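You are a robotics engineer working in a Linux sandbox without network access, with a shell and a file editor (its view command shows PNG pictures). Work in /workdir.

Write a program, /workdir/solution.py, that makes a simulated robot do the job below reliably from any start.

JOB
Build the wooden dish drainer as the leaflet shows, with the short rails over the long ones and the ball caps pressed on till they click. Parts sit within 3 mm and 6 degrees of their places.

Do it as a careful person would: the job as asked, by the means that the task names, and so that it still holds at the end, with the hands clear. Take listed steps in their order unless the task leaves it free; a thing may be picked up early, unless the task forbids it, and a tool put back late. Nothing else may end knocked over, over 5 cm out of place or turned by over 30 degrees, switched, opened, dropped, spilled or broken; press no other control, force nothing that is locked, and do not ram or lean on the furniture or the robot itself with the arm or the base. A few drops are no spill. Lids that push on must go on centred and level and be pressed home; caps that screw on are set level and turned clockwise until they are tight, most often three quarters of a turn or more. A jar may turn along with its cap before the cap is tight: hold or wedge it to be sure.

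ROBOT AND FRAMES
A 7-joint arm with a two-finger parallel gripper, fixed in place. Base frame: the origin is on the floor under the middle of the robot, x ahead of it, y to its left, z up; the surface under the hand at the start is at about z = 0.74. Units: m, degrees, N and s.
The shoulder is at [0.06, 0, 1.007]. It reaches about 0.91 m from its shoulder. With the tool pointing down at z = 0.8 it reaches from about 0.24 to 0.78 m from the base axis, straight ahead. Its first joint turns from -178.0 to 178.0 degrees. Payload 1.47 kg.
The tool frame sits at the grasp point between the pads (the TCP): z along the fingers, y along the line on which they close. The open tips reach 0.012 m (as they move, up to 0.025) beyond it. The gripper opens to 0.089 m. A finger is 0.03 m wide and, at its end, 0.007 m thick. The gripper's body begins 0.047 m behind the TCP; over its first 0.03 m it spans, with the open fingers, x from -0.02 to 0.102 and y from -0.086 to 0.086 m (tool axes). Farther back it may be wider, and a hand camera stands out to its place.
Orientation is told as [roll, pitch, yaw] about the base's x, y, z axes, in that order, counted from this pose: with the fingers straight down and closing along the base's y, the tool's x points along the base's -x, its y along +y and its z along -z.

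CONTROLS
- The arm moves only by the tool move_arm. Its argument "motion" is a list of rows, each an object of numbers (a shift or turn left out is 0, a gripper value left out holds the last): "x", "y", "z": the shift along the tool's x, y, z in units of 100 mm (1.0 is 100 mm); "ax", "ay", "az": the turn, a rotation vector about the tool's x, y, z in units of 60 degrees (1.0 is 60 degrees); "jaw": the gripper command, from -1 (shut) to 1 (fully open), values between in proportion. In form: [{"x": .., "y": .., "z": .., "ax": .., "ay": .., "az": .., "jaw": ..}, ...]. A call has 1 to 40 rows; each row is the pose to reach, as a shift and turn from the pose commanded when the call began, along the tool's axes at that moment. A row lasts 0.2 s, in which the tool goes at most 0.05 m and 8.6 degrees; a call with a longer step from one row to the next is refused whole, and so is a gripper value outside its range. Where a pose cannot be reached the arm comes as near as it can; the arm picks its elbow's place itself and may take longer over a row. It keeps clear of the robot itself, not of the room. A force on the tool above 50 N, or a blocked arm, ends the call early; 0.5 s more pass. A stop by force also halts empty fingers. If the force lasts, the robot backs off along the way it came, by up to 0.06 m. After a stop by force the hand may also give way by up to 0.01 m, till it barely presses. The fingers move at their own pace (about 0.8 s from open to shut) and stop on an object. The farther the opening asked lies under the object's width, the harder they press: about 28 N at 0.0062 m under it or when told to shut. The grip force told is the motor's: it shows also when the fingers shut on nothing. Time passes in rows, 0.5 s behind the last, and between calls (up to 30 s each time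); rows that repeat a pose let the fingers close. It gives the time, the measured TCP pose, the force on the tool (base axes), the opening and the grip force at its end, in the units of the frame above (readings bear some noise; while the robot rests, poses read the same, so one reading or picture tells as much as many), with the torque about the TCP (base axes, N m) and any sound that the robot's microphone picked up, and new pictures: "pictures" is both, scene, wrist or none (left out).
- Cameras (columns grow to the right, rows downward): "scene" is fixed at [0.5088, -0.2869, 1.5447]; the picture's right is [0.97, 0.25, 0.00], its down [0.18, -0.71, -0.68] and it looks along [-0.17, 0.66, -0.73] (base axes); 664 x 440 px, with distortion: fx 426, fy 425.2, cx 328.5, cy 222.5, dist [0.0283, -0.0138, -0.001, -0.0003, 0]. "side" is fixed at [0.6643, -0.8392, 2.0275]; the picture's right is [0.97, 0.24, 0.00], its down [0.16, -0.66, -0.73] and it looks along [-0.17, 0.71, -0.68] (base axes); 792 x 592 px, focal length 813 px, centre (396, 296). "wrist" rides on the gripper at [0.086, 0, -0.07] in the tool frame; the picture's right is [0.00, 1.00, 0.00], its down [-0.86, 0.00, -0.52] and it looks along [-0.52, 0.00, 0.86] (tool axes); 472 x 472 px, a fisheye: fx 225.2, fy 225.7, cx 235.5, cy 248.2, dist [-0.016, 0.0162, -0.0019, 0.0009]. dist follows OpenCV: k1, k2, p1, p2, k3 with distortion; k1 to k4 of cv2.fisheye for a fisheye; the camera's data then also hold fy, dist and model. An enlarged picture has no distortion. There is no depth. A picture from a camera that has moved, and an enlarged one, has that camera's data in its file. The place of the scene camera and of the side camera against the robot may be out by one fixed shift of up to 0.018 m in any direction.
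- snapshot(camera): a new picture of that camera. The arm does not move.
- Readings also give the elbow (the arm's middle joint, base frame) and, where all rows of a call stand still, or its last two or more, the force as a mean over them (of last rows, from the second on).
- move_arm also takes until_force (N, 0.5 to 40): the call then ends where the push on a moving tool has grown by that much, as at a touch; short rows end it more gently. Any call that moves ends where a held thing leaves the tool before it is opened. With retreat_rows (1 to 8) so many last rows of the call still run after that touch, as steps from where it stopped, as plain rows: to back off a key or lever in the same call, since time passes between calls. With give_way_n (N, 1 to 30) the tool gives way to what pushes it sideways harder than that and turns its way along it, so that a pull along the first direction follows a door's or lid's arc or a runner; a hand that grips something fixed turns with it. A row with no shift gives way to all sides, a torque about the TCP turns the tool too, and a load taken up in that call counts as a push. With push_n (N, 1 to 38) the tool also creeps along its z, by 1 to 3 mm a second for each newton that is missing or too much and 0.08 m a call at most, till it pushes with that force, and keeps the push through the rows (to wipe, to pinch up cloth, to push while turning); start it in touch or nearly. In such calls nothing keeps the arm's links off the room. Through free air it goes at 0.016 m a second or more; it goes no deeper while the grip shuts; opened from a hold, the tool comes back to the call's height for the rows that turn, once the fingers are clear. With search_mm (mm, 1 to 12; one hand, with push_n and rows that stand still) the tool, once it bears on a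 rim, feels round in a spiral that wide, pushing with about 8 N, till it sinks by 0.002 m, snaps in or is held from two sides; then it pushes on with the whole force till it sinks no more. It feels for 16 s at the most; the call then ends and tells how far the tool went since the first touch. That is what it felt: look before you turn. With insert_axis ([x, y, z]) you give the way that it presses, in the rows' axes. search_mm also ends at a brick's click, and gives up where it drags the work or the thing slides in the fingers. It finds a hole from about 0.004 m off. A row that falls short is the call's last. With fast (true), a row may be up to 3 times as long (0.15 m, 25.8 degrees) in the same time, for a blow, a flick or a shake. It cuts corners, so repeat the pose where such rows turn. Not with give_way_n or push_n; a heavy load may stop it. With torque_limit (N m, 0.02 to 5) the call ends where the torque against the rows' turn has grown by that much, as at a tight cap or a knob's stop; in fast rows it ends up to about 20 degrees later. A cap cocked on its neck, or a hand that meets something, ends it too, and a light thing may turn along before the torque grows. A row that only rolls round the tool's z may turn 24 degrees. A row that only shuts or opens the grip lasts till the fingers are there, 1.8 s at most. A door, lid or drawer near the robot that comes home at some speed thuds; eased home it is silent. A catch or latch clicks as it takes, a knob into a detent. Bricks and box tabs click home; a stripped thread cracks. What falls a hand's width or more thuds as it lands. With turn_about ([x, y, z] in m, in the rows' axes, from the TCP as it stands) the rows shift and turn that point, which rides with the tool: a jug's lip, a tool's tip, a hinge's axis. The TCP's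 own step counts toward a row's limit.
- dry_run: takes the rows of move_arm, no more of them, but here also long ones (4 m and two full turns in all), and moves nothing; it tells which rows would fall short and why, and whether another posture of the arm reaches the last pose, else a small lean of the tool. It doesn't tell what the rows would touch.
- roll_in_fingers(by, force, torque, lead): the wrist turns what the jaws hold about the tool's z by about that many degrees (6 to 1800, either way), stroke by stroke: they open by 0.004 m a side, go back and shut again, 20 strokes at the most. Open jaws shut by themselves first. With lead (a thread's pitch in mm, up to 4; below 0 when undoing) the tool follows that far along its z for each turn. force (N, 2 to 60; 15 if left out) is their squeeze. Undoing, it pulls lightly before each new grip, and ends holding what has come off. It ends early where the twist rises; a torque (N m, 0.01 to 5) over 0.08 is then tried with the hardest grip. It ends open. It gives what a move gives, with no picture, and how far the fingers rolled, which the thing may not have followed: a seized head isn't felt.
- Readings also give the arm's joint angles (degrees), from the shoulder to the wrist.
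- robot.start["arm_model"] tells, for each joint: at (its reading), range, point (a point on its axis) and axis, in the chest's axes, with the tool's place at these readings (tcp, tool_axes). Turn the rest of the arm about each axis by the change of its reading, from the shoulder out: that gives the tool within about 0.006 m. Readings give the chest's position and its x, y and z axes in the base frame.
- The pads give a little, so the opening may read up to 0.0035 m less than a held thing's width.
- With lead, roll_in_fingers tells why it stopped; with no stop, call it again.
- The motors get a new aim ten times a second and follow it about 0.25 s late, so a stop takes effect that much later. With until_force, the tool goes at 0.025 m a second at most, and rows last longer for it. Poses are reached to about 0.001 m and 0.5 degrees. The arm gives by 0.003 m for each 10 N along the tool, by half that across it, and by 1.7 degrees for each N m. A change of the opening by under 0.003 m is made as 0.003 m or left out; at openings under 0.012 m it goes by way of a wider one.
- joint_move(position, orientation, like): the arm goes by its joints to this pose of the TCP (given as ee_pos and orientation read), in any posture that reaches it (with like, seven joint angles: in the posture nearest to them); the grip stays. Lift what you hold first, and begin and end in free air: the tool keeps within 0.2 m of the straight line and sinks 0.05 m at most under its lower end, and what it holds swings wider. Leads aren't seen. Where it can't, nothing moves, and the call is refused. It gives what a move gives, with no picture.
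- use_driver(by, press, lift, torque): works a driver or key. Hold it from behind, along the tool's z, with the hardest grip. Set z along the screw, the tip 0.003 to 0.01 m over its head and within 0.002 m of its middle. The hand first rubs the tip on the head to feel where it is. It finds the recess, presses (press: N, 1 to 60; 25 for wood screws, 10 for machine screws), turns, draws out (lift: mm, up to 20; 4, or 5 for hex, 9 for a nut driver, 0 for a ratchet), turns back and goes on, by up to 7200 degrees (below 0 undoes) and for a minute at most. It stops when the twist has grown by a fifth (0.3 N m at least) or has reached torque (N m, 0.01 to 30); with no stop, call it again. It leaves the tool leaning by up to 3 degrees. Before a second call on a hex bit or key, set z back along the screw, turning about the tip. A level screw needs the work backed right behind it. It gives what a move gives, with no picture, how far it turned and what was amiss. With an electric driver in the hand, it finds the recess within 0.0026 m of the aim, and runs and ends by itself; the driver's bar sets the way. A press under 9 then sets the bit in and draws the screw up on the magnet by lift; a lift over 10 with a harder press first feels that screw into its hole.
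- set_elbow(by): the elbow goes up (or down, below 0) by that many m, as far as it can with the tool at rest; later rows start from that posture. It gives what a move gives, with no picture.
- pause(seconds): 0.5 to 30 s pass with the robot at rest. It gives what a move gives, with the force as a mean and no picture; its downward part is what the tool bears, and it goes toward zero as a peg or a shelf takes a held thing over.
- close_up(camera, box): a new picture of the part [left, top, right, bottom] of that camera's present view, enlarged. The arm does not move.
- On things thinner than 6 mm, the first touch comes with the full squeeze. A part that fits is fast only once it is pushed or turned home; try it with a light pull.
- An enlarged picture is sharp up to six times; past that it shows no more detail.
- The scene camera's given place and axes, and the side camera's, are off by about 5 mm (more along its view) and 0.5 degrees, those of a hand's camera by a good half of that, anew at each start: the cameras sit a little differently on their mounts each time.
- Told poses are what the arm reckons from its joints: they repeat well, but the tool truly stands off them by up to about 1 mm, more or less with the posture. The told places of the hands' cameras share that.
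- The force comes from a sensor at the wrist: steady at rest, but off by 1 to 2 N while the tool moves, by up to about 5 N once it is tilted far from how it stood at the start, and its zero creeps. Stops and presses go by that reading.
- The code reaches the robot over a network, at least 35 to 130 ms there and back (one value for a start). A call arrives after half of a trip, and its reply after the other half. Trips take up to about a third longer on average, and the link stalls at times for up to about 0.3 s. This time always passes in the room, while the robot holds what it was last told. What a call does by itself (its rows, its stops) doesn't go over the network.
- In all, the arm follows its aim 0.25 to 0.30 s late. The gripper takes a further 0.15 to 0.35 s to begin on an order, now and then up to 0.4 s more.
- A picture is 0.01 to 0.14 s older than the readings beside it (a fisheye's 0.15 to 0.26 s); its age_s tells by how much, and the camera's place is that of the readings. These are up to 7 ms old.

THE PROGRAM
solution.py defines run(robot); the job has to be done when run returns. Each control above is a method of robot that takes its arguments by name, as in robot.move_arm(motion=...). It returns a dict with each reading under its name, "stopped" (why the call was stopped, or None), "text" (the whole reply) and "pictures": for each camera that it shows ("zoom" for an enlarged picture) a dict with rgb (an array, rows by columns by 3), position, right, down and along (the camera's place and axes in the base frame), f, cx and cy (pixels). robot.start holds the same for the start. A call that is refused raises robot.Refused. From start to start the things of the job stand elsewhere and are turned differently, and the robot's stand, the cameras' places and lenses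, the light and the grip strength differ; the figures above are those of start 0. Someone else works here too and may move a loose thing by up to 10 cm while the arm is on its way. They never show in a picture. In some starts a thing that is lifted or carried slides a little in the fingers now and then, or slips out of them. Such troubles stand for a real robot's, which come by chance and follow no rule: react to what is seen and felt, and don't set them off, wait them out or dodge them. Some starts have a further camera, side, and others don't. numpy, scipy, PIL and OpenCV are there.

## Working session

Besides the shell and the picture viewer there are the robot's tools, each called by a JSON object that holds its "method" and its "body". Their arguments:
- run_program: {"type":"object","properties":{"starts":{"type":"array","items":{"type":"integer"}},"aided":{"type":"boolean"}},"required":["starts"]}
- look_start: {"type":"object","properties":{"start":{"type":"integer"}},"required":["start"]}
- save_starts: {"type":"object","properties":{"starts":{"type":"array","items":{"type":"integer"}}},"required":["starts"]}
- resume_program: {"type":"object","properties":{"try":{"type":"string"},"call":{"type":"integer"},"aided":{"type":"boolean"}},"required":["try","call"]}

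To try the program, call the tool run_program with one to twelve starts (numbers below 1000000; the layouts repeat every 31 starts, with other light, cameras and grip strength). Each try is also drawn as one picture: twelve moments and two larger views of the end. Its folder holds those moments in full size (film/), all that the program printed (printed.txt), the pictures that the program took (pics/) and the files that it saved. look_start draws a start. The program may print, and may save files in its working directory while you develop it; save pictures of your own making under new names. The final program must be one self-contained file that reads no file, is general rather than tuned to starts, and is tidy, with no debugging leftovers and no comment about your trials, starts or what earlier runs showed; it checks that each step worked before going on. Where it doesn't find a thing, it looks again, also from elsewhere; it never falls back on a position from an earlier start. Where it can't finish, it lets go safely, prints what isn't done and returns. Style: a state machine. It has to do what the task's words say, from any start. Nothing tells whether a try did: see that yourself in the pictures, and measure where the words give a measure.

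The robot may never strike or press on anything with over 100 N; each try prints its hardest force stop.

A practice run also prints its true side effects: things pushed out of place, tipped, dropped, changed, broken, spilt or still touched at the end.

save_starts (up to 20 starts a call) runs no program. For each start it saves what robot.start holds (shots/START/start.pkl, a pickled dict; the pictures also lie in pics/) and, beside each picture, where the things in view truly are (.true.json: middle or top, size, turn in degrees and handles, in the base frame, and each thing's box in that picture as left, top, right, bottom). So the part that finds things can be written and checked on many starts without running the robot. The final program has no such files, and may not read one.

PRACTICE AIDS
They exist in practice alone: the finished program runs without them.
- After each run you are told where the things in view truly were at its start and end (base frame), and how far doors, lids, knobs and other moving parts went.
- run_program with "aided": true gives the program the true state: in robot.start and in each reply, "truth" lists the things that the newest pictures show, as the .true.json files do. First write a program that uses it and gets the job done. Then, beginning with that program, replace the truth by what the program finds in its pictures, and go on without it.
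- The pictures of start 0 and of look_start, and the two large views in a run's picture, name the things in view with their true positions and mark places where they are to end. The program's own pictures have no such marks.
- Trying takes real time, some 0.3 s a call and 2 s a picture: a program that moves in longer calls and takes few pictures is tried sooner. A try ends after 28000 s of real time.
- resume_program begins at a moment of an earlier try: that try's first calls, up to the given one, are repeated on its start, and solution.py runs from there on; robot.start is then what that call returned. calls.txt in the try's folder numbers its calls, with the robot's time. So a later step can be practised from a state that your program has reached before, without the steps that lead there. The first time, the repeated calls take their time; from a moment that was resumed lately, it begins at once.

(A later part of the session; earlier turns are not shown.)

{"method": "run_program", "body": {"starts": [0,1,3,10], "aided": true}}

```text
start 0: the program ran to its end; ended at 282 s after 142 calls; force stops 0; side effects: none; picture: runs/013_start0/film.png
truly, at the start (base frame, m): drilled drainer board middle [0.341, 0.489, 0.752], turned -40.0 degrees; plate peg middle [0.463, 0.258, 0.807], turned -45.0 degrees; plate peg middle [0.513, 0.208, 0.807], turned -45.0 degrees; plate peg middle [0.562, 0.159, 0.807], turned -45.0 degrees; plate peg middle [0.506, 0.3, 0.807], turned -45.0 degrees; plate peg middle [0.555, 0.251, 0.807], turned -45.0 degrees; plate peg middle [0.605, 0.201, 0.807], turned -45.0 degrees; corner post middle [0.55, 0.369, 0.8], turned -45.0 degrees; corner post middle [0.591, 0.328, 0.8], turned -45.0 degrees; corner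 post middle [0.632, 0.287, 0.8], turned -45.0 degrees; corner post middle [0.673, 0.246, 0.8], turned -45.0 degrees; long rail middle [-0.01, 0.739, 0.767], turned 59.0 degrees; short rail middle [0.038, 0.71, 0.767], turned 59.0 degrees; long rail middle [0.086, 0.681, 0.767], turned 59.0 degrees; short rail middle [0.134, 0.652, 0.767], turned 59.0 degrees; cutlery pot middle [0.482, 0.121, 0.807], turned 156.0 degrees
truly, at the end (base frame, m): drilled drainer board middle [0.341, 0.489, 0.752], turned -40.0 degrees; plate peg middle [0.333, 0.547, 0.801], turned 35.0 degrees; plate peg middle [0.248, 0.515, 0.801], turned -10.0 degrees; plate peg middle [0.562, 0.159, 0.807], turned -45.0 degrees; plate peg middle [0.299, 0.576, 0.801], turned -10.0 degrees; plate peg middle [0.367, 0.519, 0.801], turned 35.0 degrees; plate peg middle [0.478, 0.393, 0.746], turned 152.0 degrees; corner post middle [0.55, 0.369, 0.8], turned -45.0 degrees; corner post middle [0.591, 0.328, 0.8], turned -45.0 degrees; corner post middle [0.632, 0.287, 0.8], turned -45.0 degrees; corner post middle [0.673, 0.246, 0.8], turned -45.0 degrees; long rail middle [-0.01, 0.739, 0.767], turned 59.0 degrees; short rail middle [0.038, 0.71, 0.767], turned 59.0 degrees; long rail middle [0.086, 0.681, 0.767], turned 59.0 degrees; short rail middle [0.134, 0.652, 0.767], turned 59.0 degrees; cutlery pot middle [0.482, 0.121, 0.807], turned 156.0 degrees
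Not done: 2 x peg, 4 x post, 2 x long rail, 2 x short rail, 4 x ball cap, 1 x cutlery pot still to be fitted (a peg lies where the hand cannot take it).

start 1: the program ran to its end; ended at 696 s after 442 calls; force stops 0; side effects: none; picture: runs/013_start1/film.png
truly, at the start (base frame, m): drilled drainer board middle [0.413, 0.015, 0.752], turned -90.0 degrees; plate peg middle [0.41, -0.245, 0.807], turned -90.0 degrees; plate peg middle [0.41, -0.315, 0.807], turned -90.0 degrees; plate peg middle [0.41, -0.385, 0.807], turned -90.0 degrees; plate peg middle [0.47, -0.245, 0.807], turned -90.0 degrees; plate peg middle [0.47, -0.315, 0.807], turned -90.0 degrees; plate peg middle [0.47, -0.385, 0.807], turned -90.0 degrees; corner post middle [0.55, -0.228, 0.8], turned -90.0 degrees; corner post middle [0.55, -0.286, 0.8], turned -90.0 degrees; corner post middle [0.55, -0.344, 0.8], turned -90.0 degrees; corner post middle [0.55, -0.402, 0.8], turned -90.0 degrees; long rail middle [0.448, 0.392, 0.767], turned 3.0 degrees; short rail middle [0.451, 0.336, 0.767], turned 3.0 degrees; long rail middle [0.454, 0.28, 0.767], turned 3.0 degrees; short rail middle [0.456, 0.224, 0.767], turned 3.0 degrees; cutlery pot middle [0.315, -0.346, 0.807], turned -175.0 degrees
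truly, at the end (base frame, m): drilled drainer board middle [0.412, 0.015, 0.752], turned -90.0 degrees; plate peg middle [0.452, 0.103, 0.801], turned -44.0 degrees; plate peg middle [0.452, 0.015, 0.801], turned 0.0 degrees; plate peg middle [0.372, 0.059, 0.801], turned 1.0 degrees; plate peg middle [0.452, 0.059, 0.801], turned 0.0 degrees; plate peg middle [0.371, 0.103, 0.801], turned -30.0 degrees; plate peg middle [0.372, 0.015, 0.801], turned 15.0 degrees; corner post middle [0.514, 0.147, 0.794], turned 0.0 degrees; corner post middle [0.515, -0.117, 0.794], turned -30.0 degrees; corner post middle [0.31, 0.146, 0.794], turned 90.0 degrees; corner post middle [0.311, -0.118, 0.794], turned -75.0 degrees; long rail middle [0.311, 0.015, 0.815], turned -90.0 degrees; short rail middle [0.413, -0.117, 0.825], turned 0.0 degrees; long rail middle [0.515, 0.015, 0.815], turned -90.0 degrees; short rail middle [0.412, 0.147, 0.825], turned 0.0 degrees; cutlery pot middle [0.315, -0.346, 0.807], turned -175.0 degrees
Not done: 4 x ball cap, 1 x cutlery pot still to be fitted (the board is not where it was).

start 3: the program ran to its end; ended at 869 s after 464 calls; force stops 0; side effects: none; picture: runs/013_start3/film.png
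truly, at the start (base frame, m): drilled drainer board middle [0.47, 0.407, 0.752], turned -35.0 degrees; plate peg middle [0.605, 0.187, 0.807], turned -45.0 degrees; plate peg middle [0.654, 0.138, 0.807], turned -45.0 degrees; plate peg middle [0.704, 0.088, 0.807], turned -45.0 degrees; plate peg middle [0.647, 0.23, 0.807], turned -45.0 degrees; plate peg middle [0.697, 0.18, 0.807], turned -45.0 degrees; plate peg middle [0.746, 0.131, 0.807], turned -45.0 degrees; corner post middle [0.692, 0.298, 0.8], turned -45.0 degrees; corner post middle [0.733, 0.257, 0.8], turned -45.0 degrees; corner post middle [0.774, 0.216, 0.8], turned -45.0 degrees; corner post middle [0.815, 0.175, 0.8], turned -45.0 degrees; long rail middle [0.148, 0.663, 0.767], turned 39.0 degrees; short rail middle [0.184, 0.62, 0.767], turned 39.0 degrees; long rail middle [0.219, 0.576, 0.767], turned 39.0 degrees; short rail middle [0.254, 0.532, 0.767], turned 39.0 degrees; cutlery pot middle [0.633, 0.032, 0.807], turned -45.0 degrees
truly, at the end (base frame, m): drilled drainer board middle [0.47, 0.407, 0.752], turned -35.0 degrees; plate peg middle [0.457, 0.465, 0.801], turned 55.0 degrees; plate peg middle [0.374, 0.425, 0.801], turned -5.0 degrees; plate peg middle [0.446, 0.374, 0.801], turned -65.0 degrees; plate peg middle [0.42, 0.49, 0.801], turned -5.0 degrees; plate peg middle [0.493, 0.44, 0.801], turned -80.0 degrees; plate peg middle [0.411, 0.4, 0.801], turned -80.0 degrees; corner post middle [0.42, 0.567, 0.794], turned 54.0 degrees; corner post middle [0.636, 0.415, 0.794], turned -49.0 degrees; corner post middle [0.303, 0.4, 0.794], turned -50.0 degrees; corner post middle [0.519, 0.248, 0.794], turned 25.0 degrees; long rail middle [0.411, 0.325, 0.815], turned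 145.0 degrees; short rail middle [0.577, 0.332, 0.825], turned 55.0 degrees; long rail middle [0.528, 0.491, 0.815], turned 145.0 degrees; short rail middle [0.361, 0.483, 0.825], turned 55.0 degrees; cutlery pot middle [0.633, 0.032, 0.807], turned -45.0 degrees
Not done: 3 x ball cap, 1 x cutlery pot still to be fitted (a ball cap lies where the hand cannot take it).

start 10: the program ran to its end; ended at 863 s after 461 calls; force stops 0; side effects: none; picture: runs/013_start10/film.png
truly, at the start (base frame, m): drilled drainer board middle [0.531, 0.138, 0.752], turned -98.0 degrees; plate peg middle [0.46, -0.095, 0.807], turned -90.0 degrees; plate peg middle [0.46, -0.165, 0.807], turned -90.0 degrees; plate peg middle [0.46, -0.235, 0.807], turned -90.0 degrees; plate peg middle [0.52, -0.095, 0.807], turned -90.0 degrees; plate peg middle [0.52, -0.165, 0.807], turned -90.0 degrees; plate peg middle [0.52, -0.235, 0.807], turned -90.0 degrees; corner post middle [0.6, -0.078, 0.8], turned -90.0 degrees; corner post middle [0.6, -0.136, 0.8], turned -90.0 degrees; corner post middle [0.6, -0.194, 0.8], turned -90.0 degrees; corner post middle [0.6, -0.252, 0.8], turned -90.0 degrees; long rail middle [0.505, 0.591, 0.767], turned -11.0 degrees; short rail middle [0.494, 0.536, 0.767], turned -11.0 degrees; long rail middle [0.484, 0.481, 0.767], turned -11.0 degrees; short rail middle [0.473, 0.426, 0.767], turned -11.0 degrees; cutlery pot middle [0.37, -0.225, 0.807], turned -90.0 degrees
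truly, at the end (base frame, m): drilled drainer board middle [0.531, 0.138, 0.752], turned -98.0 degrees; plate peg middle [0.577, 0.176, 0.801], turned -23.0 degrees; plate peg middle [0.504, 0.231, 0.801], turned -53.0 degrees; plate peg middle [0.491, 0.144, 0.801], turned -9.0 degrees; plate peg middle [0.583, 0.219, 0.801], turned -55.0 degrees; plate peg middle [0.57, 0.132, 0.801], turned -8.0 degrees; plate peg middle [0.498, 0.187, 0.801], turned -8.0 degrees; corner post middle [0.651, 0.254, 0.794], turned 2.0 degrees; corner post middle [0.613, -0.007, 0.794], turned -17.0 degrees; corner post middle [0.449, 0.283, 0.794], turned 83.0 degrees; corner post middle [0.411, 0.022, 0.794], turned -53.0 degrees; long rail middle [0.43, 0.153, 0.815], turned 82.0 degrees; short rail middle [0.513, 0.011, 0.836], turned 170.0 degrees; long rail middle [0.632, 0.124, 0.815], turned -98.0 degrees; short rail middle [0.549, 0.269, 0.825], turned -8.0 degrees; cutlery pot middle [0.37, -0.225, 0.807], turned -90.0 degrees
Not done: 4 x ball cap, 1 x cutlery pot still to be fitted (a ball cap cannot be found).
```

```bash
cd /workdir; cut -c1-220 runs/013_start0/debug.txt | head -40; echo ...; grep -n -A60 'left the tool' runs/013_start0/debug.txt | cut -c1-220 | head -90
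```

```text
== find_board None 0.0 [ 97.7   0.7   0.  112.9  -0.1  66.5 -82.3]
found board 0.6552 0.8277 [0.3448 0.4905 0.764 ] -40.1702
== survey None 7.7 [ 62.2 -33.3  -0.2 131.   -0.2  64.5   0.1]
fix [-0.18  2.29  1.68 -0.02 -0.3   0.02] [0.3419 0.4881 0.764 ] -40.2668
board [ 0.02 -0.02  0.    0.    0.   -0.01] [0.03 0.02 0.   0.   0.   0.01] 1033 0.64
found peg tray 0.4751 0.6026 [0.5262 0.2206 0.752 ] -45.0037
found rail tray 0.5208 0.6311 [0.0627 0.6951 0.752 ] -31.4004
pot [0.4833 0.1197 0.757 ] 0.7719 TRUE-est [-0.6  1.7 -5. ] tilt 0 yaw 156.0
ball [0.3648 0.2135 0.765 ] 0.7157
ball [0.2838 0.2915 0.753 ] 0.4816
== choose None 35.2 [ 45.5  13.8  15.4 110.3  -5.5  42.3   3.8]
== approach peg 35.2 [ 45.5  13.8  15.4 110.3  -5.5  42.3   3.8]
hold 0.0541 [33.89  0.54  0.86  0.   -0.   -3.9 ]
approach peg [0.5062 0.2999 0.752 ] [-0.24  0.07  0.    0.    0.    0.  ] 139 0.724
   pic 1 tilt 0.0 TRUE-est [-0.2  0.1  0. ] tilt 0 yaw -45.0
== pick peg 64.0 [ 30.3  16.1   3.9 106.7  -1.1  57.2   4.4]
down None [-0.4812  0.4071  0.3819] [0.1 0.3 0.2]
shut 0.012 [0.08 0.09 0.18] [-0.02  0.    0.01]
== carry peg 71.4 [ 33.2  16.8   0.8 107.7  -0.1  55.5   4.3]
goal [67.31  0.62  0.85  0.1  -0.   -2.78]
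== align peg 75.3 [56.1 34.7 14.9 82.8 -9.  63.6  7.9]
board [-0.13  0.37  0.    0.    0.    0.03] [0.08 0.08 0.   0.   0.   0.05] 188 0.746
stayed peg [0.3006 0.5759 0.7843] [ 0.14  0.37 -0.36 -0.17 -0.07  0.  ] 121 0.6612
   pic 2 tilt 0.0 TRUE-est [-0.6  0.2  0.7] tilt 0 yaw -10.0
== insert peg 75.3 [56.1 34.7 14.9 82.8 -9.  63.6  7.9]
in stopped in row 10: the force o [-0.091   0.6329 -0.0357] [ 0.48 -0.1   0.72]
== release peg 82.1 [56.3 37.2 14.5 85.3 -9.8 58.6  8.5]
board [-0.02 -0.52  0.    0.    0.    0.03] [0.05 0.07 0.   0.   0.   0.04] 201 0.686
seated peg [0.3003 0.5758 0.7467] [-0.2   0.24  0.7  -0.19 -0.33  0.  ] 160 0.8333
   pic 3 tilt 0.4 TRUE-est [-1.2 -0.1 -0.7] tilt 0 yaw -10.0
== choose peg 85.7 [56.  34.1 15.2 81.8 -9.  65.1  7.9]
== approach peg 85.7 [56.  34.1 15.2 81.8 -9.  65.1  7.9]
hold 1.0074 [32.51  0.48  0.86  0.   -0.   -2.51]
approach peg [0.4634 0.2576 0.752 ] [-0.61  0.17  0.    0.    0.    0.  ] 139 0.724
   pic 4 tilt 0.0 TRUE-est [-0.4  0.4  0. ] tilt 0 yaw -45.0
== pick peg 90.3 [ 30.2   5.5   2.5 120.8  -0.3  53.6   2.8]
down None [-0.1754  0.5271 -0.5181] [-0.3 -0.2  0.6]
shut 0.012 [-0.03 -0.03  0.59] [-0.03 -0.01 -0.01]
== carry peg 97.7 [ 29.9   6.6   2.8 121.6  -0.4  51.7   2.9]
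goal [63.42  0.61  0.85  0.07 -0.07 46.37]
...
101:   !! call 99 move_arm stopped in row 9: the held thing left the tool; the commanded pose is now the measured one None
102:SETBACK Setback('stopped in row 9: the held thing left the tool; the commanded pose is now the measured one') 
103-== recover peg 183.2 [ 30.7  21.1  12.2 101.6  -5.4  57.8 -14.6]
104-== choose peg 189.0 [ 30.5  19.6  12.5  99.3  -4.8  61.7 -14.9]
105-== hunt peg 189.0 [ 30.5  19.6  12.5  99.3  -4.8  61.7 -14.9]
106-board [-0.15  0.92  0.    0.    0.   -0.2 ] [0.14 0.09 0.   0.   0.   0.05] 175 0.7202
107-hunt [0.48   0.3699 0.772 ] [(np.float64(0.56), array([0.48 , 0.392, 0.746])), (np.float64(0.55), array([0.48 , 0.392, 0.747])), (np.float64(0.52), array([0.48 , 0.392, 0.746])), (np.float64(0.51), array([0.48 , 0.39
108-== study peg 198.8 [28.1 22.8 -3.3 90.2 13.7 71.  68.7]
109-board [ 0.42 -0.41  0.    0.    0.    0.01] [0.05 0.07 0.   0.   0.   0.04] 413 0.5925
110-measure [(np.float64(0.58), 87), (np.float64(0.58), 88), (np.float64(0.57), 91), (np.float64(0.56), 92), (np.float64(0.51), 88), (np.float64(0.5), 89), (np.float64(0.5), 93), (np.float64(0.49), 97), (np.float64(0.49)
111-   tilt 89.5635 [0.06 0.03 0.06 0.07 0.11 0.  ]
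112-study peg [0.4523 0.3439 0.7452] [ 1.11  1.11  0.11 -0.14  1.74  0.  ] 291 0.5706
113-   pic 14 tilt 89.6 TRUE-est [-0.8  0.8  0.4] tilt 90 yaw 152.0
114-== choose peg 218.2 [37.6 29.6  4.2 93.9 -2.3 56.5 44.5]
115-== approach peg 218.2 [37.6 29.6  4.2 93.9 -2.3 56.5 44.5]
116-shift inf inf
117-SETBACK Setback('a peg lies where the hand cannot take it') 
118-== recover peg 218.2 [37.6 29.6  4.2 93.9 -2.3 56.5 44.5]
119-== choose peg 231.5 [37.6 29.6  4.1 93.9 -2.3 56.5 44.5]
120-== study peg 231.5 [37.6 29.6  4.1 93.9 -2.3 56.5 44.5]
121-board [-0.44 -0.06  0.    0.    0.    0.01] [0.04 0.06 0.   0.   0.   0.03] 473 0.6997
122-measure [(np.float64(0.58), 89), (np.float64(0.58), 89), (np.float64(0.55), 91), (np.float64(0.53), 91), (np.float64(0.51), 88), (np.float64(0.5), 88), (np.float64(0.49), 83), (np.float64(0.48), 83), (np.float64(0.47
123-   tilt 89.7069 [0.06 0.03 0.05 0.04 0.09 0.  ]
124-study peg [0.5045 0.4407 0.745 ] [ 0.7   0.17  0.21  0.44 -1.26  0.  ] 332 0.5845
125-   pic 15 tilt 89.7 TRUE-est [-0.3  0.7  0.7] tilt 90 yaw 152.0
126-== choose peg 240.8 [ 39.7   9.4  -6.7 120.8  15.9  43.8 114. ]
127-== approach peg 240.8 [ 39.7   9.4  -6.7 120.8  15.9  43.8 114. ]
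128-shift inf inf
129-SETBACK Setback('a peg lies where the hand cannot take it') 
130-== recover peg 240.8 [ 39.7   9.4  -6.7 120.8  15.9  43.8 114. ]
131-== choose peg 254.3 [ 39.7   9.4  -6.7 120.8  15.9  43.8 114. ]
132-== study peg 254.3 [ 39.7   9.4  -6.7 120.8  15.9  43.8 114. ]
133-board [ 0.82  0.02  0.    0.    0.   -0.02] [0.06 0.07 0.   0.   0.   0.04] 435 0.6611
134-measure [(np.float64(0.54), 90), (np.float64(0.54), 90), (np.float64(0.52), 89), (np.float64(0.51), 89), (np.float64(0.48), 89), (np.float64(0.48), 89), (np.float64(0.47), 90), (np.float64(0.45), 89), (np.float64(0.4
135-   tilt 88.7654 [0.09 0.04 0.06 0.06 0.13 0.  ]
136-study peg [0.454  0.3438 0.7434] [ 0.18  1.2   0.03 -0.58 -0.46  0.  ] 230 0.4492
137-   pic 16 tilt 88.8 TRUE-est [-1.5  0.4  1.4] tilt 90 yaw 152.0
138-== choose peg 264.6 [31.4 47.7  6.7 58.6  2.2 83.3 37.7]
139-== approach peg 264.6 [31.4 47.7  6.7 58.6  2.2 83.3 37.7]
140-shift inf inf
141-SETBACK Setback('a peg lies where the hand cannot take it') 
142-== recover peg 264.6 [31.4 47.7  6.7 58.6  2.2 83.3 37.7]
143-== give_up peg 277.7 [31.4 47.7  6.7 58.6  2.2 83.3 37.7]
144-== withdraw peg 277.7 [31.4 47.7  6.7 58.6  2.2 83.3 37.7]
145-== report peg 281.8 [ 31.9 -41.7   3.9 136.    3.6  67.8  -3.2]
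146-cpu 87.8084 calls 142
```

```bash
cd /workdir; grep -n -A70 -m1 'study ball cap' runs/013_start1/debug.txt | cut -c1-200
```

```text
302:== study ball cap 491.1 [  6.5 -14.  -10.2 136.7 -16.   61.2 -67. ]
303-ball [ 0.2611 -0.1101  0.753 ] 0.7768
304-ball [ 0.2611 -0.1101  0.753 ] 0.4189
305-ball [ 0.2611 -0.1131  0.753 ] 0.8
306-board [ 0.67 -0.89  0.    0.    0.   -0.43] [0.15 0.12 0.   0.   0.   0.06] 80 0.2797
307-found board 0.2925 0.3589 [0.4123 0.0159 0.764 ] -89.656
308-measure [(np.float64(0.79), 77), (np.float64(0.78), 82), (np.float64(0.78), 83), (np.float64(0.77), 25), (np.float64(0.77), 10), (np.float64(0.77), 10), (np.float64(0.77), 9), (np.float64(0.76), 2
309-   tilt 13.4939 [0.07 0.04 0.07 1.07 1.2  0.  ]
310-study ball cap [ 0.257  -0.1128  0.7394] [  0.22   0.2   -0.14  -0.18 -11.39   0.  ] 163 0.5062
311-   pic 44 tilt 13.5 
312-== choose ball cap 516.5 [-40.6 -21.   -4.  149.5   5.2  61.8  27.1]
313-== approach ball cap 516.5 [-40.6 -21.   -4.  149.5   5.2  61.8  27.1]
314-shift 84.1805 36.2109
315-hold 36.2109 [ -29.13    0.22    0.77  -13.07    3.37 -134.47]
316-approach ball cap [ 0.2578 -0.1128  0.7394] [ 0.76  0.01  0.    0.    0.   -0.17] 59 0.59
317-   pic 45 tilt 13.5 
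318-== pick ball cap 534.1 [-69.1 -62.9  53.9 165.3  35.   69.5 111.7]
319-down None [-0.3114  0.354   0.2326] [-0.3  0.6 -0.6]
320-shut 0.0251 [-0.21  0.4  -0.68] [-0.11  0.01  0.  ]
321-== set_down ball cap 546.0 [-25.7 -41.5   8.3 167.1  -8.   59.8 148.3]
322-rest stopped in row 9: the force on the tool changed by as much as was asked; the commanded pose now lies on the row's line, as far along as the tool got [-0.14  0.37 -2.5 ] [-0.4  0.4  0.1]
323-== study ball cap 557.6 [-13.8   5.4 -21.2 134.8   3.3  40.1   2.6]
324-ball [ 0.4113 -0.2469  0.783 ] 0.8
325-ball [ 0.4113 -0.2409  0.783 ] 0.7782
326-ball [ 0.4053 -0.2439  0.783 ] 0.5427
327-board [-0.56 -0.35  0.    0.    0.   -0.22] [0.22 0.29 0.   0.   0.   0.12] 42 0.2154
328-found board 0.1609 0.1391 [ 0.3644 -0.0003  0.764 ] -50.6077
329-measure [(np.float64(0.86), 6), (np.float64(0.85), 7), (np.float64(0.84), 8), (np.float64(0.83), 11), (np.float64(0.8), 9), (np.float64(0.79), 10), (np.float64(0.78), 12), (np.float64(0.77), 16), 
330-   tilt 1.8657 [0.04 0.05 0.05 1.25 1.01 0.  ]
331-study ball cap [ 0.409  -0.2434  0.7666] [-0.08  0.03 -0.04 -1.86 -5.69  0.  ] 187 0.6361
332-   pic 46 tilt 0.0 
333-== choose ball cap 577.8 [-18.6  -2.5 -19.9 144.2  15.5  31.2 118.3]
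334-== approach ball cap 577.8 [-18.6  -2.5 -19.9 144.2  15.5  31.2 118.3]
335-hold 2.8299 [-34.88   0.43   0.8    0.    -0.     4.88]
336-approach ball cap [ 0.4088 -0.2433  0.7666] [-0.21  0.09  0.    0.    0.    0.  ] 78 0.7959
337-   pic 47 tilt 0.0 
338-== pick ball cap 593.0 [-15.4   2.  -19.6 136.1   1.3  41.8  -5.7]
339-down None [-0.2747  0.0137  0.1296] [-0.1  0.4 -0.2]
340-shut 0.0255 [-0.23  0.36 -0.3 ] [-0.03 -0.02 -0.02]
341-== carry ball cap 600.4 [-15.4   5.1 -19.3 137.1   2.2  38.1  -6.6]
342-goal [ 18.59   0.48   0.86  -0.29   0.09 -17.83]
343-== align ball cap 605.2 [ 12.3   6.6   6.6 122.2  -1.4  51.2  19.2]
344-board [-2.19  1.21  0.    0.    0.   -0.64] [0.14 0.26 0.   0.   0.   0.1 ] 15 0.1049
345-found board 0.2508 0.2413 [0.4128 0.015  0.764 ] -89.632
346-SETBACK Setback('the board is not where it was') 
347-== recover ball cap 605.2 [ 12.3   6.6   6.6 122.2  -1.4  51.2  19.2]
348-== carry ball cap 608.7 [ 12.3   6.6   6.6 122.3  -1.4  51.2  19.2]
349-goal [ 18.59   0.48   0.86  -0.29   0.09 -17.83]
350-== align ball cap 610.5 [ 12.2   6.6   6.7 122.3  -1.4  51.1  18.7]
351-board [-1.78  1.12  0.    0.    0.   -0.65] [0.15 0.24 0.   0.   0.   0.09] 18 0.1295
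352-found board 0.2622 0.2982 [0.413  0.0151 0.764 ] -89.9365
353-SETBACK Setback('the board is not where it was') 
354-== recover ball cap 610.5 [ 12.2   6.6   6.7 122.3  -1.4  51.1  18.7]
355-== carry ball cap 613.9 [ 12.2   6.6   6.7 122.3  -1.4  51.1  18.7]
356-goal [ 18.59   0.48   0.86  -0.29   0.09 -17.83]
357-== align ball cap 615.6 [ 12.2   6.6   6.7 122.3  -1.4  51.1  18.7]
358-board [-2.09  1.    0.    0.    0.   -0.52] [0.17 0.22 0.   0.   0.   0.09] 17 0.1214
359-found board 0.2622 0.2877 [0.4129 0.0151 0.764 ] -89.9268
360-SETBACK Setback('the board is not where it was') 
361-== recover ball cap 615.6 [ 12.2   6.6   6.7 122.3  -1.4  51.1  18.7]
362-== carry ball cap 619.2 [ 12.2   6.6   6.7 122.3  -1.4  51.1  18.7]
363-goal [ 18.59   0.48   0.86  -0.29   0.09 -17.83]
364-== align ball cap 620.9 [ 12.2   6.7   6.6 122.3  -1.4  51.   18.8]
365-board [-2.21  0.51  0.    0.    0.   -0.56] [0.18 0.25 0.   0.   0.   0.1 ] 18 0.1286
366-found board 0.2423 0.3138 [0.4128 0.0146 0.764 ] -89.5292
367-SETBACK Setback('the board is not where it was') 
368-== recover ball cap 620.9 [ 12.2   6.7   6.6 122.3  -1.4  51.   18.8]
369-== carry ball cap 624.5 [ 12.2   6.7   6.6 122.3  -1.4  51.   18.8]
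370-goal [ 18.59   0.48   0.86  -0.29   0.09 -17.83]
371-== align ball cap 626.2 [ 12.3   6.7   6.6 122.3  -1.4  51.   19.3]
372-board [-2.28  0.6   0.    0.    0.   -0.58] [0.17 0.4  0.   0.   0.   0.11] 16 0.1151
```

```bash
cd /workdir; grep -n -A95 -m1 '== study ball cap' runs/013_start3/debug.txt | grep -v '^[0-9]*-ball' | cut -c1-170
```

```text
303:== study ball cap 508.9 [ 31.8  31.9 -11.2  79.4  18.6  72.1  73.3]
307-board [-0.82  0.25  0.    0.    0.    0.35] [0.2  0.1  0.   0.   0.   0.07] 96 0.4752
308-measure [(np.float64(0.79), 21), (np.float64(0.79), 8), (np.float64(0.78), 22), (np.float64(0.77), 8), (np.float64(0.77), 19), (np.float64(0.76), 27), (np.float64(0.7
309-   tilt 5.3861 [0.05 0.05 0.05 1.06 1.05 0.  ]
310-study ball cap [0.3077 0.2872 0.7397] [ 0.08  0.14 -0.19 -3.18 -3.29  0.  ] 195 0.5685
311-   pic 44 tilt 0.0 
312-== choose ball cap 536.8 [ 38.5   5.4   2.8 128.7   8.3  56.1  32.1]
313-== approach ball cap 536.8 [ 38.5   5.4   2.8 128.7   8.3  56.1  32.1]
314-hold 5.1689 [  49.2     0.38    0.77    0.     -0.   -154.2 ]
315-approach ball cap [0.3076 0.2878 0.7397] [-0.12  0.63  0.    0.    0.    0.  ] 71 0.6961
316-   pic 45 tilt 0.0 
317-== pick ball cap 551.1 [ 40.   -0.1   9.3 147.    0.   33.3 154.3]
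318-down None [-0.462   0.4707  0.4018] [-0.7  0.   0. ]
319-shut 0.0255 [-0.68 -0.08 -0.03] [ 0.   -0.09 -0.01]
320-== carry ball cap 558.5 [ 39.7   1.2   9.6 147.5  -0.1  31.  154.4]
321-goal [ 57.37   0.67   0.86   0.14   0.14 -45.94]
322-== align ball cap 564.0 [ 47.4  47.6  17.1  62.2 -12.8  72.1  53. ]
323-board [1.66 1.77 0.   0.   0.   1.22] [0.33 0.13 0.   0.   0.   0.1 ] 48 0.3636
324-stayed ball cap [0.4234 0.5665 0.8559] [ 0.07  0.27  0.82 -0.05 -0.14  0.  ] 121 0.7333
325-   pic 46 tilt 0.3 
326-== insert ball cap 564.0 [ 47.4  47.6  17.1  62.2 -12.8  72.1  53. ]
327-in stopped in row 8: the force on [3.27 0.85 7.31] [ 0.39  0.42 -3.23]
328-PRESS None [5.47 1.85 6.31] [ 0.91 -0.66  3.71]
329-CLICK? 15  None [6.87 1.95 2.01] [ 1.5  -0.53  7.88]
330-CLICK? 25  None [7.27 2.05 1.81] [-0.05 -2.52 19.47]
331-CLICK? 35  None [7.37 1.95 1.51] [-0.34 -2.21 29.15]
332-== release ball cap 588.6 [ 47.8  50.3  15.4  62.4 -12.6  69.1  56.4]
333-   !! call 338 move_arm None thud
334-board [-5.68 -0.84  0.    0.    0.   -0.29] [0.68 0.3  0.   0.   0.   0.18] 7 0.1167
335-found board 0.3365 0.5139 [0.4697 0.4072 0.764 ] -35.3106
336-seated ball cap [0.442  0.5676 0.8194] [-0.14  0.35 -1.1  -0.05  0.    0.  ] 29 0.3152
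337-   pic 47 tilt 0.1 
338-== choose ball cap 592.8 [ 48.3  49.3  15.4  58.6 -12.1  74.2  56. ]
339-== study ball cap 592.8 [ 48.3  49.3  15.4  58.6 -12.1  74.2  56. ]
343-board [ 0.97 -0.21  0.    0.    0.   -0.  ] [0.3  0.1  0.   0.   0.   0.08] 83 0.539
344-measure [(np.float64(0.77), 82), (np.float64(0.76), 83), (np.float64(0.75), 20), (np.float64(0.75), 25), (np.float64(0.74), 20), (np.float64(0.73), 19), (np.float64(0
345-   tilt 13.3982 [0.05 0.04 0.06 0.98 1.13 0.  ]
346-study ball cap [0.446  0.156  0.7397] [ -0.12   0.32   0.03  -4.38 -12.06   0.  ] 177 0.5601
347-   pic 48 tilt 13.4 
348-== choose ball cap 609.1 [  9.6   5.5   6.5 137.7  17.7  39.5  70.1]
349-== approach ball cap 609.1 [  9.6   5.5   6.5 137.7  17.7  39.5  70.1]
350-shift 45.7413 1.9555
351-hold 1.9555 [ 20.61   0.42   0.77  13.4    0.13 -59.45]
352-approach ball cap [0.4457 0.1565 0.7397] [-0.29  0.46  0.    0.    0.    0.2 ] 62 0.6596
353-   pic 49 tilt 13.4 
354-== pick ball cap 626.2 [  7.6   6.3   8.2 137.7  19.5  38.9  39.2]
355-down None [-0.013   0.1183  0.1818] [-0.3  0.2  0. ]
356-shut 0.0255 [-0.32  0.25  0.12] [-0.06 -0.02 -0.01]
357-== set_down ball cap 633.8 [  7.6   8.5   8.3 137.6  20.2  37.4  37.8]
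358-rest stopped in row 9: the force on the tool changed by as much as was asked; the commanded pose now lies on the row's line, as far along as the tool got [ 0.71  0.01
359-== study ball cap 644.0 [ 10.5  29.2   9.9 100.1  -6.1  51.2   2.9]
363-board [-0.66  0.47  0.    0.    0.   -0.02] [0.12 0.16 0.   0.   0.   0.08] 99 0.4381
364-measure [(np.float64(0.75), 5), (np.float64(0.74), 20), (np.float64(0.73), 9), (np.float64(0.73), 10), (np.float64(0.73), 9), (np.float64(0.73), 11), (np.float64(0.72
365-   tilt 3.0909 [0.05 0.05 0.06 1.2  1.31 0.  ]
366-study ball cap [0.607  0.1871 0.7669] [-0.27  0.16 -0.11 -2.82 -7.56  0.  ] 169 0.5671
367-   pic 50 tilt 0.0 
368-== choose ball cap 666.4 [  -8.5   32.2   32.4   99.   -20.3   54.7 -121.9]
369-== approach ball cap 666.4 [  -8.5   32.2   32.4   99.   -20.3   54.7 -121.9]
370-hold 2.0581 [18.88  0.58  0.8  -0.68 -9.98 -3.88]
371-approach ball cap [0.6072 0.1867 0.7669] [ 0.18 -0.41  0.    0.    0.    0.  ] 66 0.7174
372-   pic 51 tilt 0.0 
373-== pick ball cap 681.0 [ 12.5  22.9   7.1 112.4  -6.2  35.1   8.3]
374-down None [-0.2169 -0.0693 -0.1624] [-0.2  0.2  0. ]
375-shut 0.0255 [-0.13  0.19  0.19] [-0.05 -0.03 -0.01]
376-== carry ball cap 688.4 [ 12.5  23.9   6.9 112.5  -6.4  33.9   8.4]
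377-goal [35.66  0.71  0.86  0.53 -9.89  4.19]
378-== align ball cap 691.6 [ 27.   45.7  13.6  67.8 -10.9  57.7   0.9]
379-board [0.05 4.8  0.   0.   0.   0.1 ] [0.2  0.17 0.   0.   0.   0.14] 29 0.537
380-stayed ball cap [0.6359 0.4128 0.852 ] [-0.94  0.76  0.82 -0.09 -0.15 -0.  ] 89 0.6403
381-   pic 52 tilt 0.2 
382-== insert ball cap 691.6 [ 27.   45.7  13.6  67.8 -10.9  57.7   0.9]
383-in stopped in row 6: the force on [0.49 0.12 9.28] [0.05 0.01 0.06]
384-PRESS None [1.99 1.02 0.28] [0.52 0.41 4.5 ]
385-CLICK? 15  None [ 3.29  2.92 -5.12] [1.18 1.02 9.86]
386-CLICK? 25  None [ 4.39  3.82 -6.42] [-1.74 -0.71 22.17]
387-CLICK? 35  None [ 5.09  3.42 -7.12] [-2.15 -1.57 32.58]
388-== release ball cap 716.9 [ 28.   49.2  12.8  66.2 -11.4  55.7   1.5]
389-   !! call 397 move_arm None thud
390-board [-0.14  0.5   0.    0.    0.   -0.07] [0.17 0.2  0.   0.   0.   0.15] 32 0.4638
391-seated ball cap [0.6396 0.4185 0.8293] [-0.03 -0.2  -0.75  0.21  0.14  0.  ] 21 0.2234
392-   pic 53 tilt 0.3 
393-== study ball cap 720.5 [ 28.4  47.4  12.9  62.4 -11.   61.7   1.1]
394-board [ 0.26 -5.1   0.    0.    0.   -0.09] [0.09 0.12 0.   0.   0.   0.07] 111 0.3737
395-measure [(np.float64(-0.25), 8), (np.float64(-0.25), 27), (np.float64(-0.26), 30), (np.float64(-0.25), 34), (np.float64(-0.26), 5), (np.float64(-0.26), 31), (np.float
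396-   tilt 34.3139 [0.09 0.09 0.14 1.54 1.87 0.  ]
397-study ball cap [0.6434 0.4275 0.8119] [-0.28 -0.3   0.76  2.84  0.43  0.  ] 78 0.2708
398-   pic 54 tilt 34.3 
```

```bash
cd /workdir; head -14 runs/013_start10/debug.txt | cut -c1-150; grep -n -A200 -m1 'approach short rail' runs/013_start10/debug.txt | cut -c1-170 | head -90
```

```text
== find_board None 0.0 [  69.2  -33.9  -32.8  121.1  -17.5   88.5 -138.4]
found board 0.6618 0.8818 [0.5316 0.1365 0.764 ] -98.199
== survey None 8.7 [ 15.  -33.5  -0.5 131.1  -0.4  64.4   0.2]
fix [-1.9  -1.11  0.81 -0.1  -0.08  0.03] [0.5307 0.1379 0.764 ] -98.2446
board [ 0.06 -0.04  0.    0.    0.   -0.02] [0.02 0.02 0.   0.   0.   0.01] 1198 0.7144
found peg tray 0.5313 0.5691 [ 0.4791 -0.1642  0.752 ] -89.8876
found rail tray 0.6034 0.7122 [0.4886 0.5087 0.752 ] -101.0908
pot [ 0.373  -0.2218  0.7565] 1.2642 TRUE-est [-2.2 -2.3 -4.5] tilt 0 yaw -90.0
ball [ 0.4256 -0.3475  0.753 ] 0.4708
ball [ 0.2846 -0.2635  0.753 ] 0.4589
== choose None 36.6 [  1.2  -0.4  14.9 127.8   0.3  38.6  -0.3]
== approach peg 36.6 [  1.2  -0.4  14.9 127.8   0.3  38.6  -0.3]
hold 0.0365 [-11.54   0.47   0.86   0.    -0.    -3.35]
approach peg [ 0.5202 -0.0947  0.752 ] [-0.77 -0.52  0.    0.    0.    0.  ] 158 0.8229
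253:== approach short rail 418.5 [  4.5 -11.6   4.9 149.5  32.4  40.  -97.1]
254-hold 1.9973 [ 45.96   0.59   0.78   0.    -0.   -57.05]
255-approach short rail [0.4728 0.4267 0.762 ] [0.4  0.52 0.   0.   0.   0.12] 235 0.8902
256-   pic 37 tilt 0.0 TRUE-est [ 0.2 -0.7  0. ] tilt 0 yaw -11.0
257-== pick short rail 424.1 [35.6 34.  12.4 96.5 -9.  50.7 62.6]
258-down None [-0.4005  0.4506 -0.0181] [ 0.6 -0.4  0.6]
259-shut 0.0241 [ 0.63 -0.37  0.61] [ 0.04  0.07 -0.02]
260-== carry short rail 431.0 [35.8 34.3 12.2 96.1 -8.9 50.7 62.5]
261-goal [ 28.86   0.56   0.84  -0.08   0.06 -37.  ]
262-== align short rail 434.0 [ 20.1  21.4  10.1 102.1  -4.7  57.1  40. ]
263-board [ 0.65  0.72  0.    0.    0.   -0.11] [0.11 0.1  0.   0.   0.   0.09] 101 0.886
264-stayed short rail [0.5495 0.2694 0.8687] [-0.1  -0.22  0.17  0.03 -0.14 -0.2 ] 128 0.4812
265-   pic 38 tilt 0.3 TRUE-est [-0.5 -0.5 -0.7] tilt 0 yaw -8.0
266-== insert short rail 434.0 [ 20.1  21.4  10.1 102.1  -4.7  57.1  40. ]
267-in stopped in row 11: the force o [0.5368 0.0812 0.0497] [-0.27 -0.17  1.49]
268-== release short rail 441.6 [ 20.2  25.2   9.5 105.2  -5.3  50.   40.7]
269-board [-0.35  0.1   0.    0.    0.    0.13] [0.07 0.09 0.   0.   0.   0.06] 112 0.732
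270-seated short rail [0.5504 0.2687 0.8193] [ 0.52  0.13 -0.65 -0.37  0.33  0.  ] 96 0.4706
271-   pic 39 tilt 0.5 TRUE-est [-0.4 -0.7  0.7] tilt 0 yaw -8.0
272-== choose short rail 445.6 [ 20.   20.6  10.  101.9  -4.2  57.8  40. ]
273-== approach short rail 445.6 [ 20.   20.6  10.  101.9  -4.2  57.8  40. ]
274-hold 1.6748 [ 53.27   0.68   0.78   0.    -0.   115.64]
275-approach short rail [0.4939 0.5361 0.762 ] [-0.02  0.    0.    0.    0.    0.05] 229 0.8545
276-   pic 40 tilt 0.0 TRUE-est [ 0.1 -0.1  0. ] tilt 0 yaw -11.0
277-== pick short rail 453.4 [  32.2   57.    37.1   64.9  -33.    67.9 -100.7]
278-down None [-0.5834  0.6158  0.1819] [ 0.8 -0.3  0.7]
279-shut 0.0241 [ 0.72 -0.28  0.7 ] [ 0.02  0.09 -0.01]
280-== carry short rail 460.5 [  32.2   57.    36.8   65.2  -32.8   67.5 -100.8]
281-goal [ 0.37  0.48  0.84 -0.11 -0.08 -8.52]
282-== align short rail 467.9 [ -7.5   8.5   8.  121.8  -1.4  49.8   9.4]
283-board [-0.01 -0.03  0.    0.    0.   -0.12] [0.08 0.09 0.   0.   0.   0.06] 139 0.8274
284-stayed short rail [0.5124 0.0073 0.8581] [ 0.27 -0.38  0.6   0.07 -0.15 -0.05] 182 0.6791
285-   pic 41 tilt 0.3 TRUE-est [-0.4 -0.3 -0.1] tilt 0 yaw 172.0
286-== insert short rail 467.9 [ -7.5   8.5   8.  121.8  -1.4  49.8   9.4]
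287-in stopped in row 11: the force o [ 0.4079  0.2276 -0.3993] [0.01 0.15 1.57]
288-== release short rail 474.9 [ -7.2  12.3   7.7 124.   -2.2  43.8  10. ]
289-board [0.24 0.12 0.   0.   0.   0.06] [0.09 0.09 0.   0.   0.   0.05] 120 0.8276
290-seated short rail [0.5117 0.0073 0.82  ] [-0.28  0.13  0.68  0.16  0.88  0.  ] 111 0.5337
291-   pic 42 tilt 0.9 TRUE-est [-0.8 -0.3  0.2] tilt 0 yaw 172.0
292-== choose short rail 478.3 [ -7.3   8.9   7.8 122.6  -1.5  48.5   9.4]
293-== study ball cap 478.3 [ -7.3   8.9   7.8 122.6  -1.5  48.5   9.4]
294-ball [ 0.2846 -0.2635  0.753 ] 0.72
295-ball [ 0.2846 -0.2635  0.753 ] 0.7849
296-ball [ 0.2846 -0.2665  0.753 ] 0.7425
297-board [ 1.51 -2.    0.    0.    0.   -0.08] [0.56 0.31 0.   0.   0.   0.18] 52 0.8966
298-measure [(np.float64(0.81), 15), (np.float64(0.8), 10), (np.float64(0.8), 10), (np.float64(0.8), 92), (np.float64(0.79), 10), (np.float64(0.78), 10), (np.float64(0.78
299-   tilt 3.4823 [0.04 0.05 0.08 1.2  1.18 0.  ]
300-study ball cap [ 0.2838 -0.2636  0.7391] [-0.15  0.05 -0.16 -1.93 -6.91  0.  ] 160 0.5442
301-   pic 43 tilt 0.0 
302-== choose ball cap 494.9 [-41.2  -0.6 -16.8 136.1   8.6  54.5  30.9]
303-== approach ball cap 494.9 [-41.2  -0.6 -16.8 136.1   8.6  54.5  30.9]
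304-hold 6.1433 [-49.68   0.35   0.77   0.    -0.    34.68]
305-approach ball cap [ 0.2839 -0.2637  0.7391] [ 0.08 -0.05  0.    0.    0.    0.  ] 55 0.5978
306-   pic 44 tilt 0.0 
307-== pick ball cap 508.2 [-35.2 -11.9 -15.  152.4  -4.5  39.1 -31.3]
308-down None [-0.5637  0.4724  0.1723] [ 0.8 -0.1  0.6]
309-shut 0.0257 [ 0.73 -0.09  0.61] [ 0.01  0.09 -0.02]
310-== carry ball cap 517.6 [-34.7 -12.  -15.6 152.3  -4.7  39.2 -31.2]
311-goal [23.27  0.64  0.86  0.2  -0.21 -1.3 ]
312-== align ball cap 524.4 [14.2 38.2 12.8 77.4 -8.6 65.3  6.4]
313-board [-1.97 -4.03  0.    0.    0.   -0.53] [0.15 0.25 0.   0.   0.   0.14] 36 0.4286
314-stayed ball cap [0.6471 0.2533 0.8559] [-0.57 -0.39  0.57  0.02 -0.19 -0.  ] 120 0.7143
315-   pic 45 tilt 0.3 
316-== insert ball cap 524.4 [14.2 38.2 12.8 77.4 -8.6 65.3  6.4]
317-in stopped in row 3: the force on [ 1.59  0.23 15.64] [ 0.48  0.32 -2.88]
318-PRESS None [ 1.69  1.03 14.94] [-0.6  -0.19  4.25]
319-CLICK? 15  None [1.09 0.43 2.74] [-1.66 -0.81  5.72]
320-CLICK? 25  None [0.59 0.73 2.54] [-3.56 -1.79 19.07]
321-CLICK? 35  None [-1.41 -0.27  1.94] [-3.88 -1.85 29.83]
322-== release ball cap 547.1 [13.7 37.4 12.8 84.2 -8.5 58.9  5.4]
323-board [ 1.06 -1.93  0.    0.    0.    1.21] [0.29 0.39 0.   0.   0.   0.23] 17 0.5862
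324-seated ball cap [0.6266 0.2593 0.8115] [ 0.34 -0.15  1.35  0.14 -0.14  0.  ] 15 0.1667
325-   pic 46 tilt 0.2 
326-== study ball cap 550.9 [13.9 35.4 13.  81.4 -8.  64.1  5.2]
327-board [-3.08  0.07  0.    0.    0.   -3.7 ] [0.22 8.   0.   0.   0.   0.11] 42 0.8077
328-measure [(np.float64(-0.06), 7), (np.float64(-0.06), 7), (np.float64(-0.06), 9), (np.float64(-0.06), 5), (np.float64(-0.07), 6), (np.float64(-0.07), 8), (np.float64(-
329-   tilt 5.0205 [0.17 0.1  0.32 3.16 3.82 0.  ]
330-study ball cap [0.6171 0.2699 0.7673] [ 0.16 -0.12 -1.02 -2.91 -4.49  0.  ] 26 0.3562
331-   pic 47 tilt 0.0 
332-== choose ball cap 563.5 [ 13.4  36.9  22.3  81.5 -27.   67.9 -71.5]
333-== approach ball cap 563.5 [ 13.4  36.9  22.3  81.5 -27.   67.9 -71.5]
334-shift 55.169 52.3651
335-hold 52.3651 [ 25.72   0.63   0.8    0.93   4.91 -10.72]
336-approach ball cap [0.6188 0.2718 0.7673] [1.76 1.9  0.   0.   0.   0.  ] 23 0.3594
337-   pic 48 tilt 0.0 
338-== pick ball cap 582.3 [19.5 42.4  8.4 76.6 -5.5 66.  13.4]
339-down stopped in row 8: the force on the tool changed by as much as was asked; the commanded pose now lies on the row's line, as far along as the tool got [ 0.37  1.01
340-SETBACK Setback('the hand met something on its way to a ball cap') 
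341-== recover ball cap 585.8 [20.1 44.3  8.  77.2 -5.8 63.4 14.4]
342-== choose ball cap 588.9 [19.7 43.3  8.7 76.1 -5.1 66.2 13.3]
```

```bash
cd /workdir; python3 - <<'E'
import cv2,numpy as np
def L(p): 
    im=cv2.imread(p); return np.pad(im,((0,0),(0,1416-im.shape[1]),(0,0))) if im.shape[1]<1416 else im[:,:1416]
cv2.imwrite('v/a.png',np.vstack([L('runs/013_start0/f014.jpg'),L('runs/013_start3/f046.jpg'),L('runs/013_start10/f045.jpg'),L('runs/013_start3/f048.jpg')]))
E
```

```text
(no output)
```

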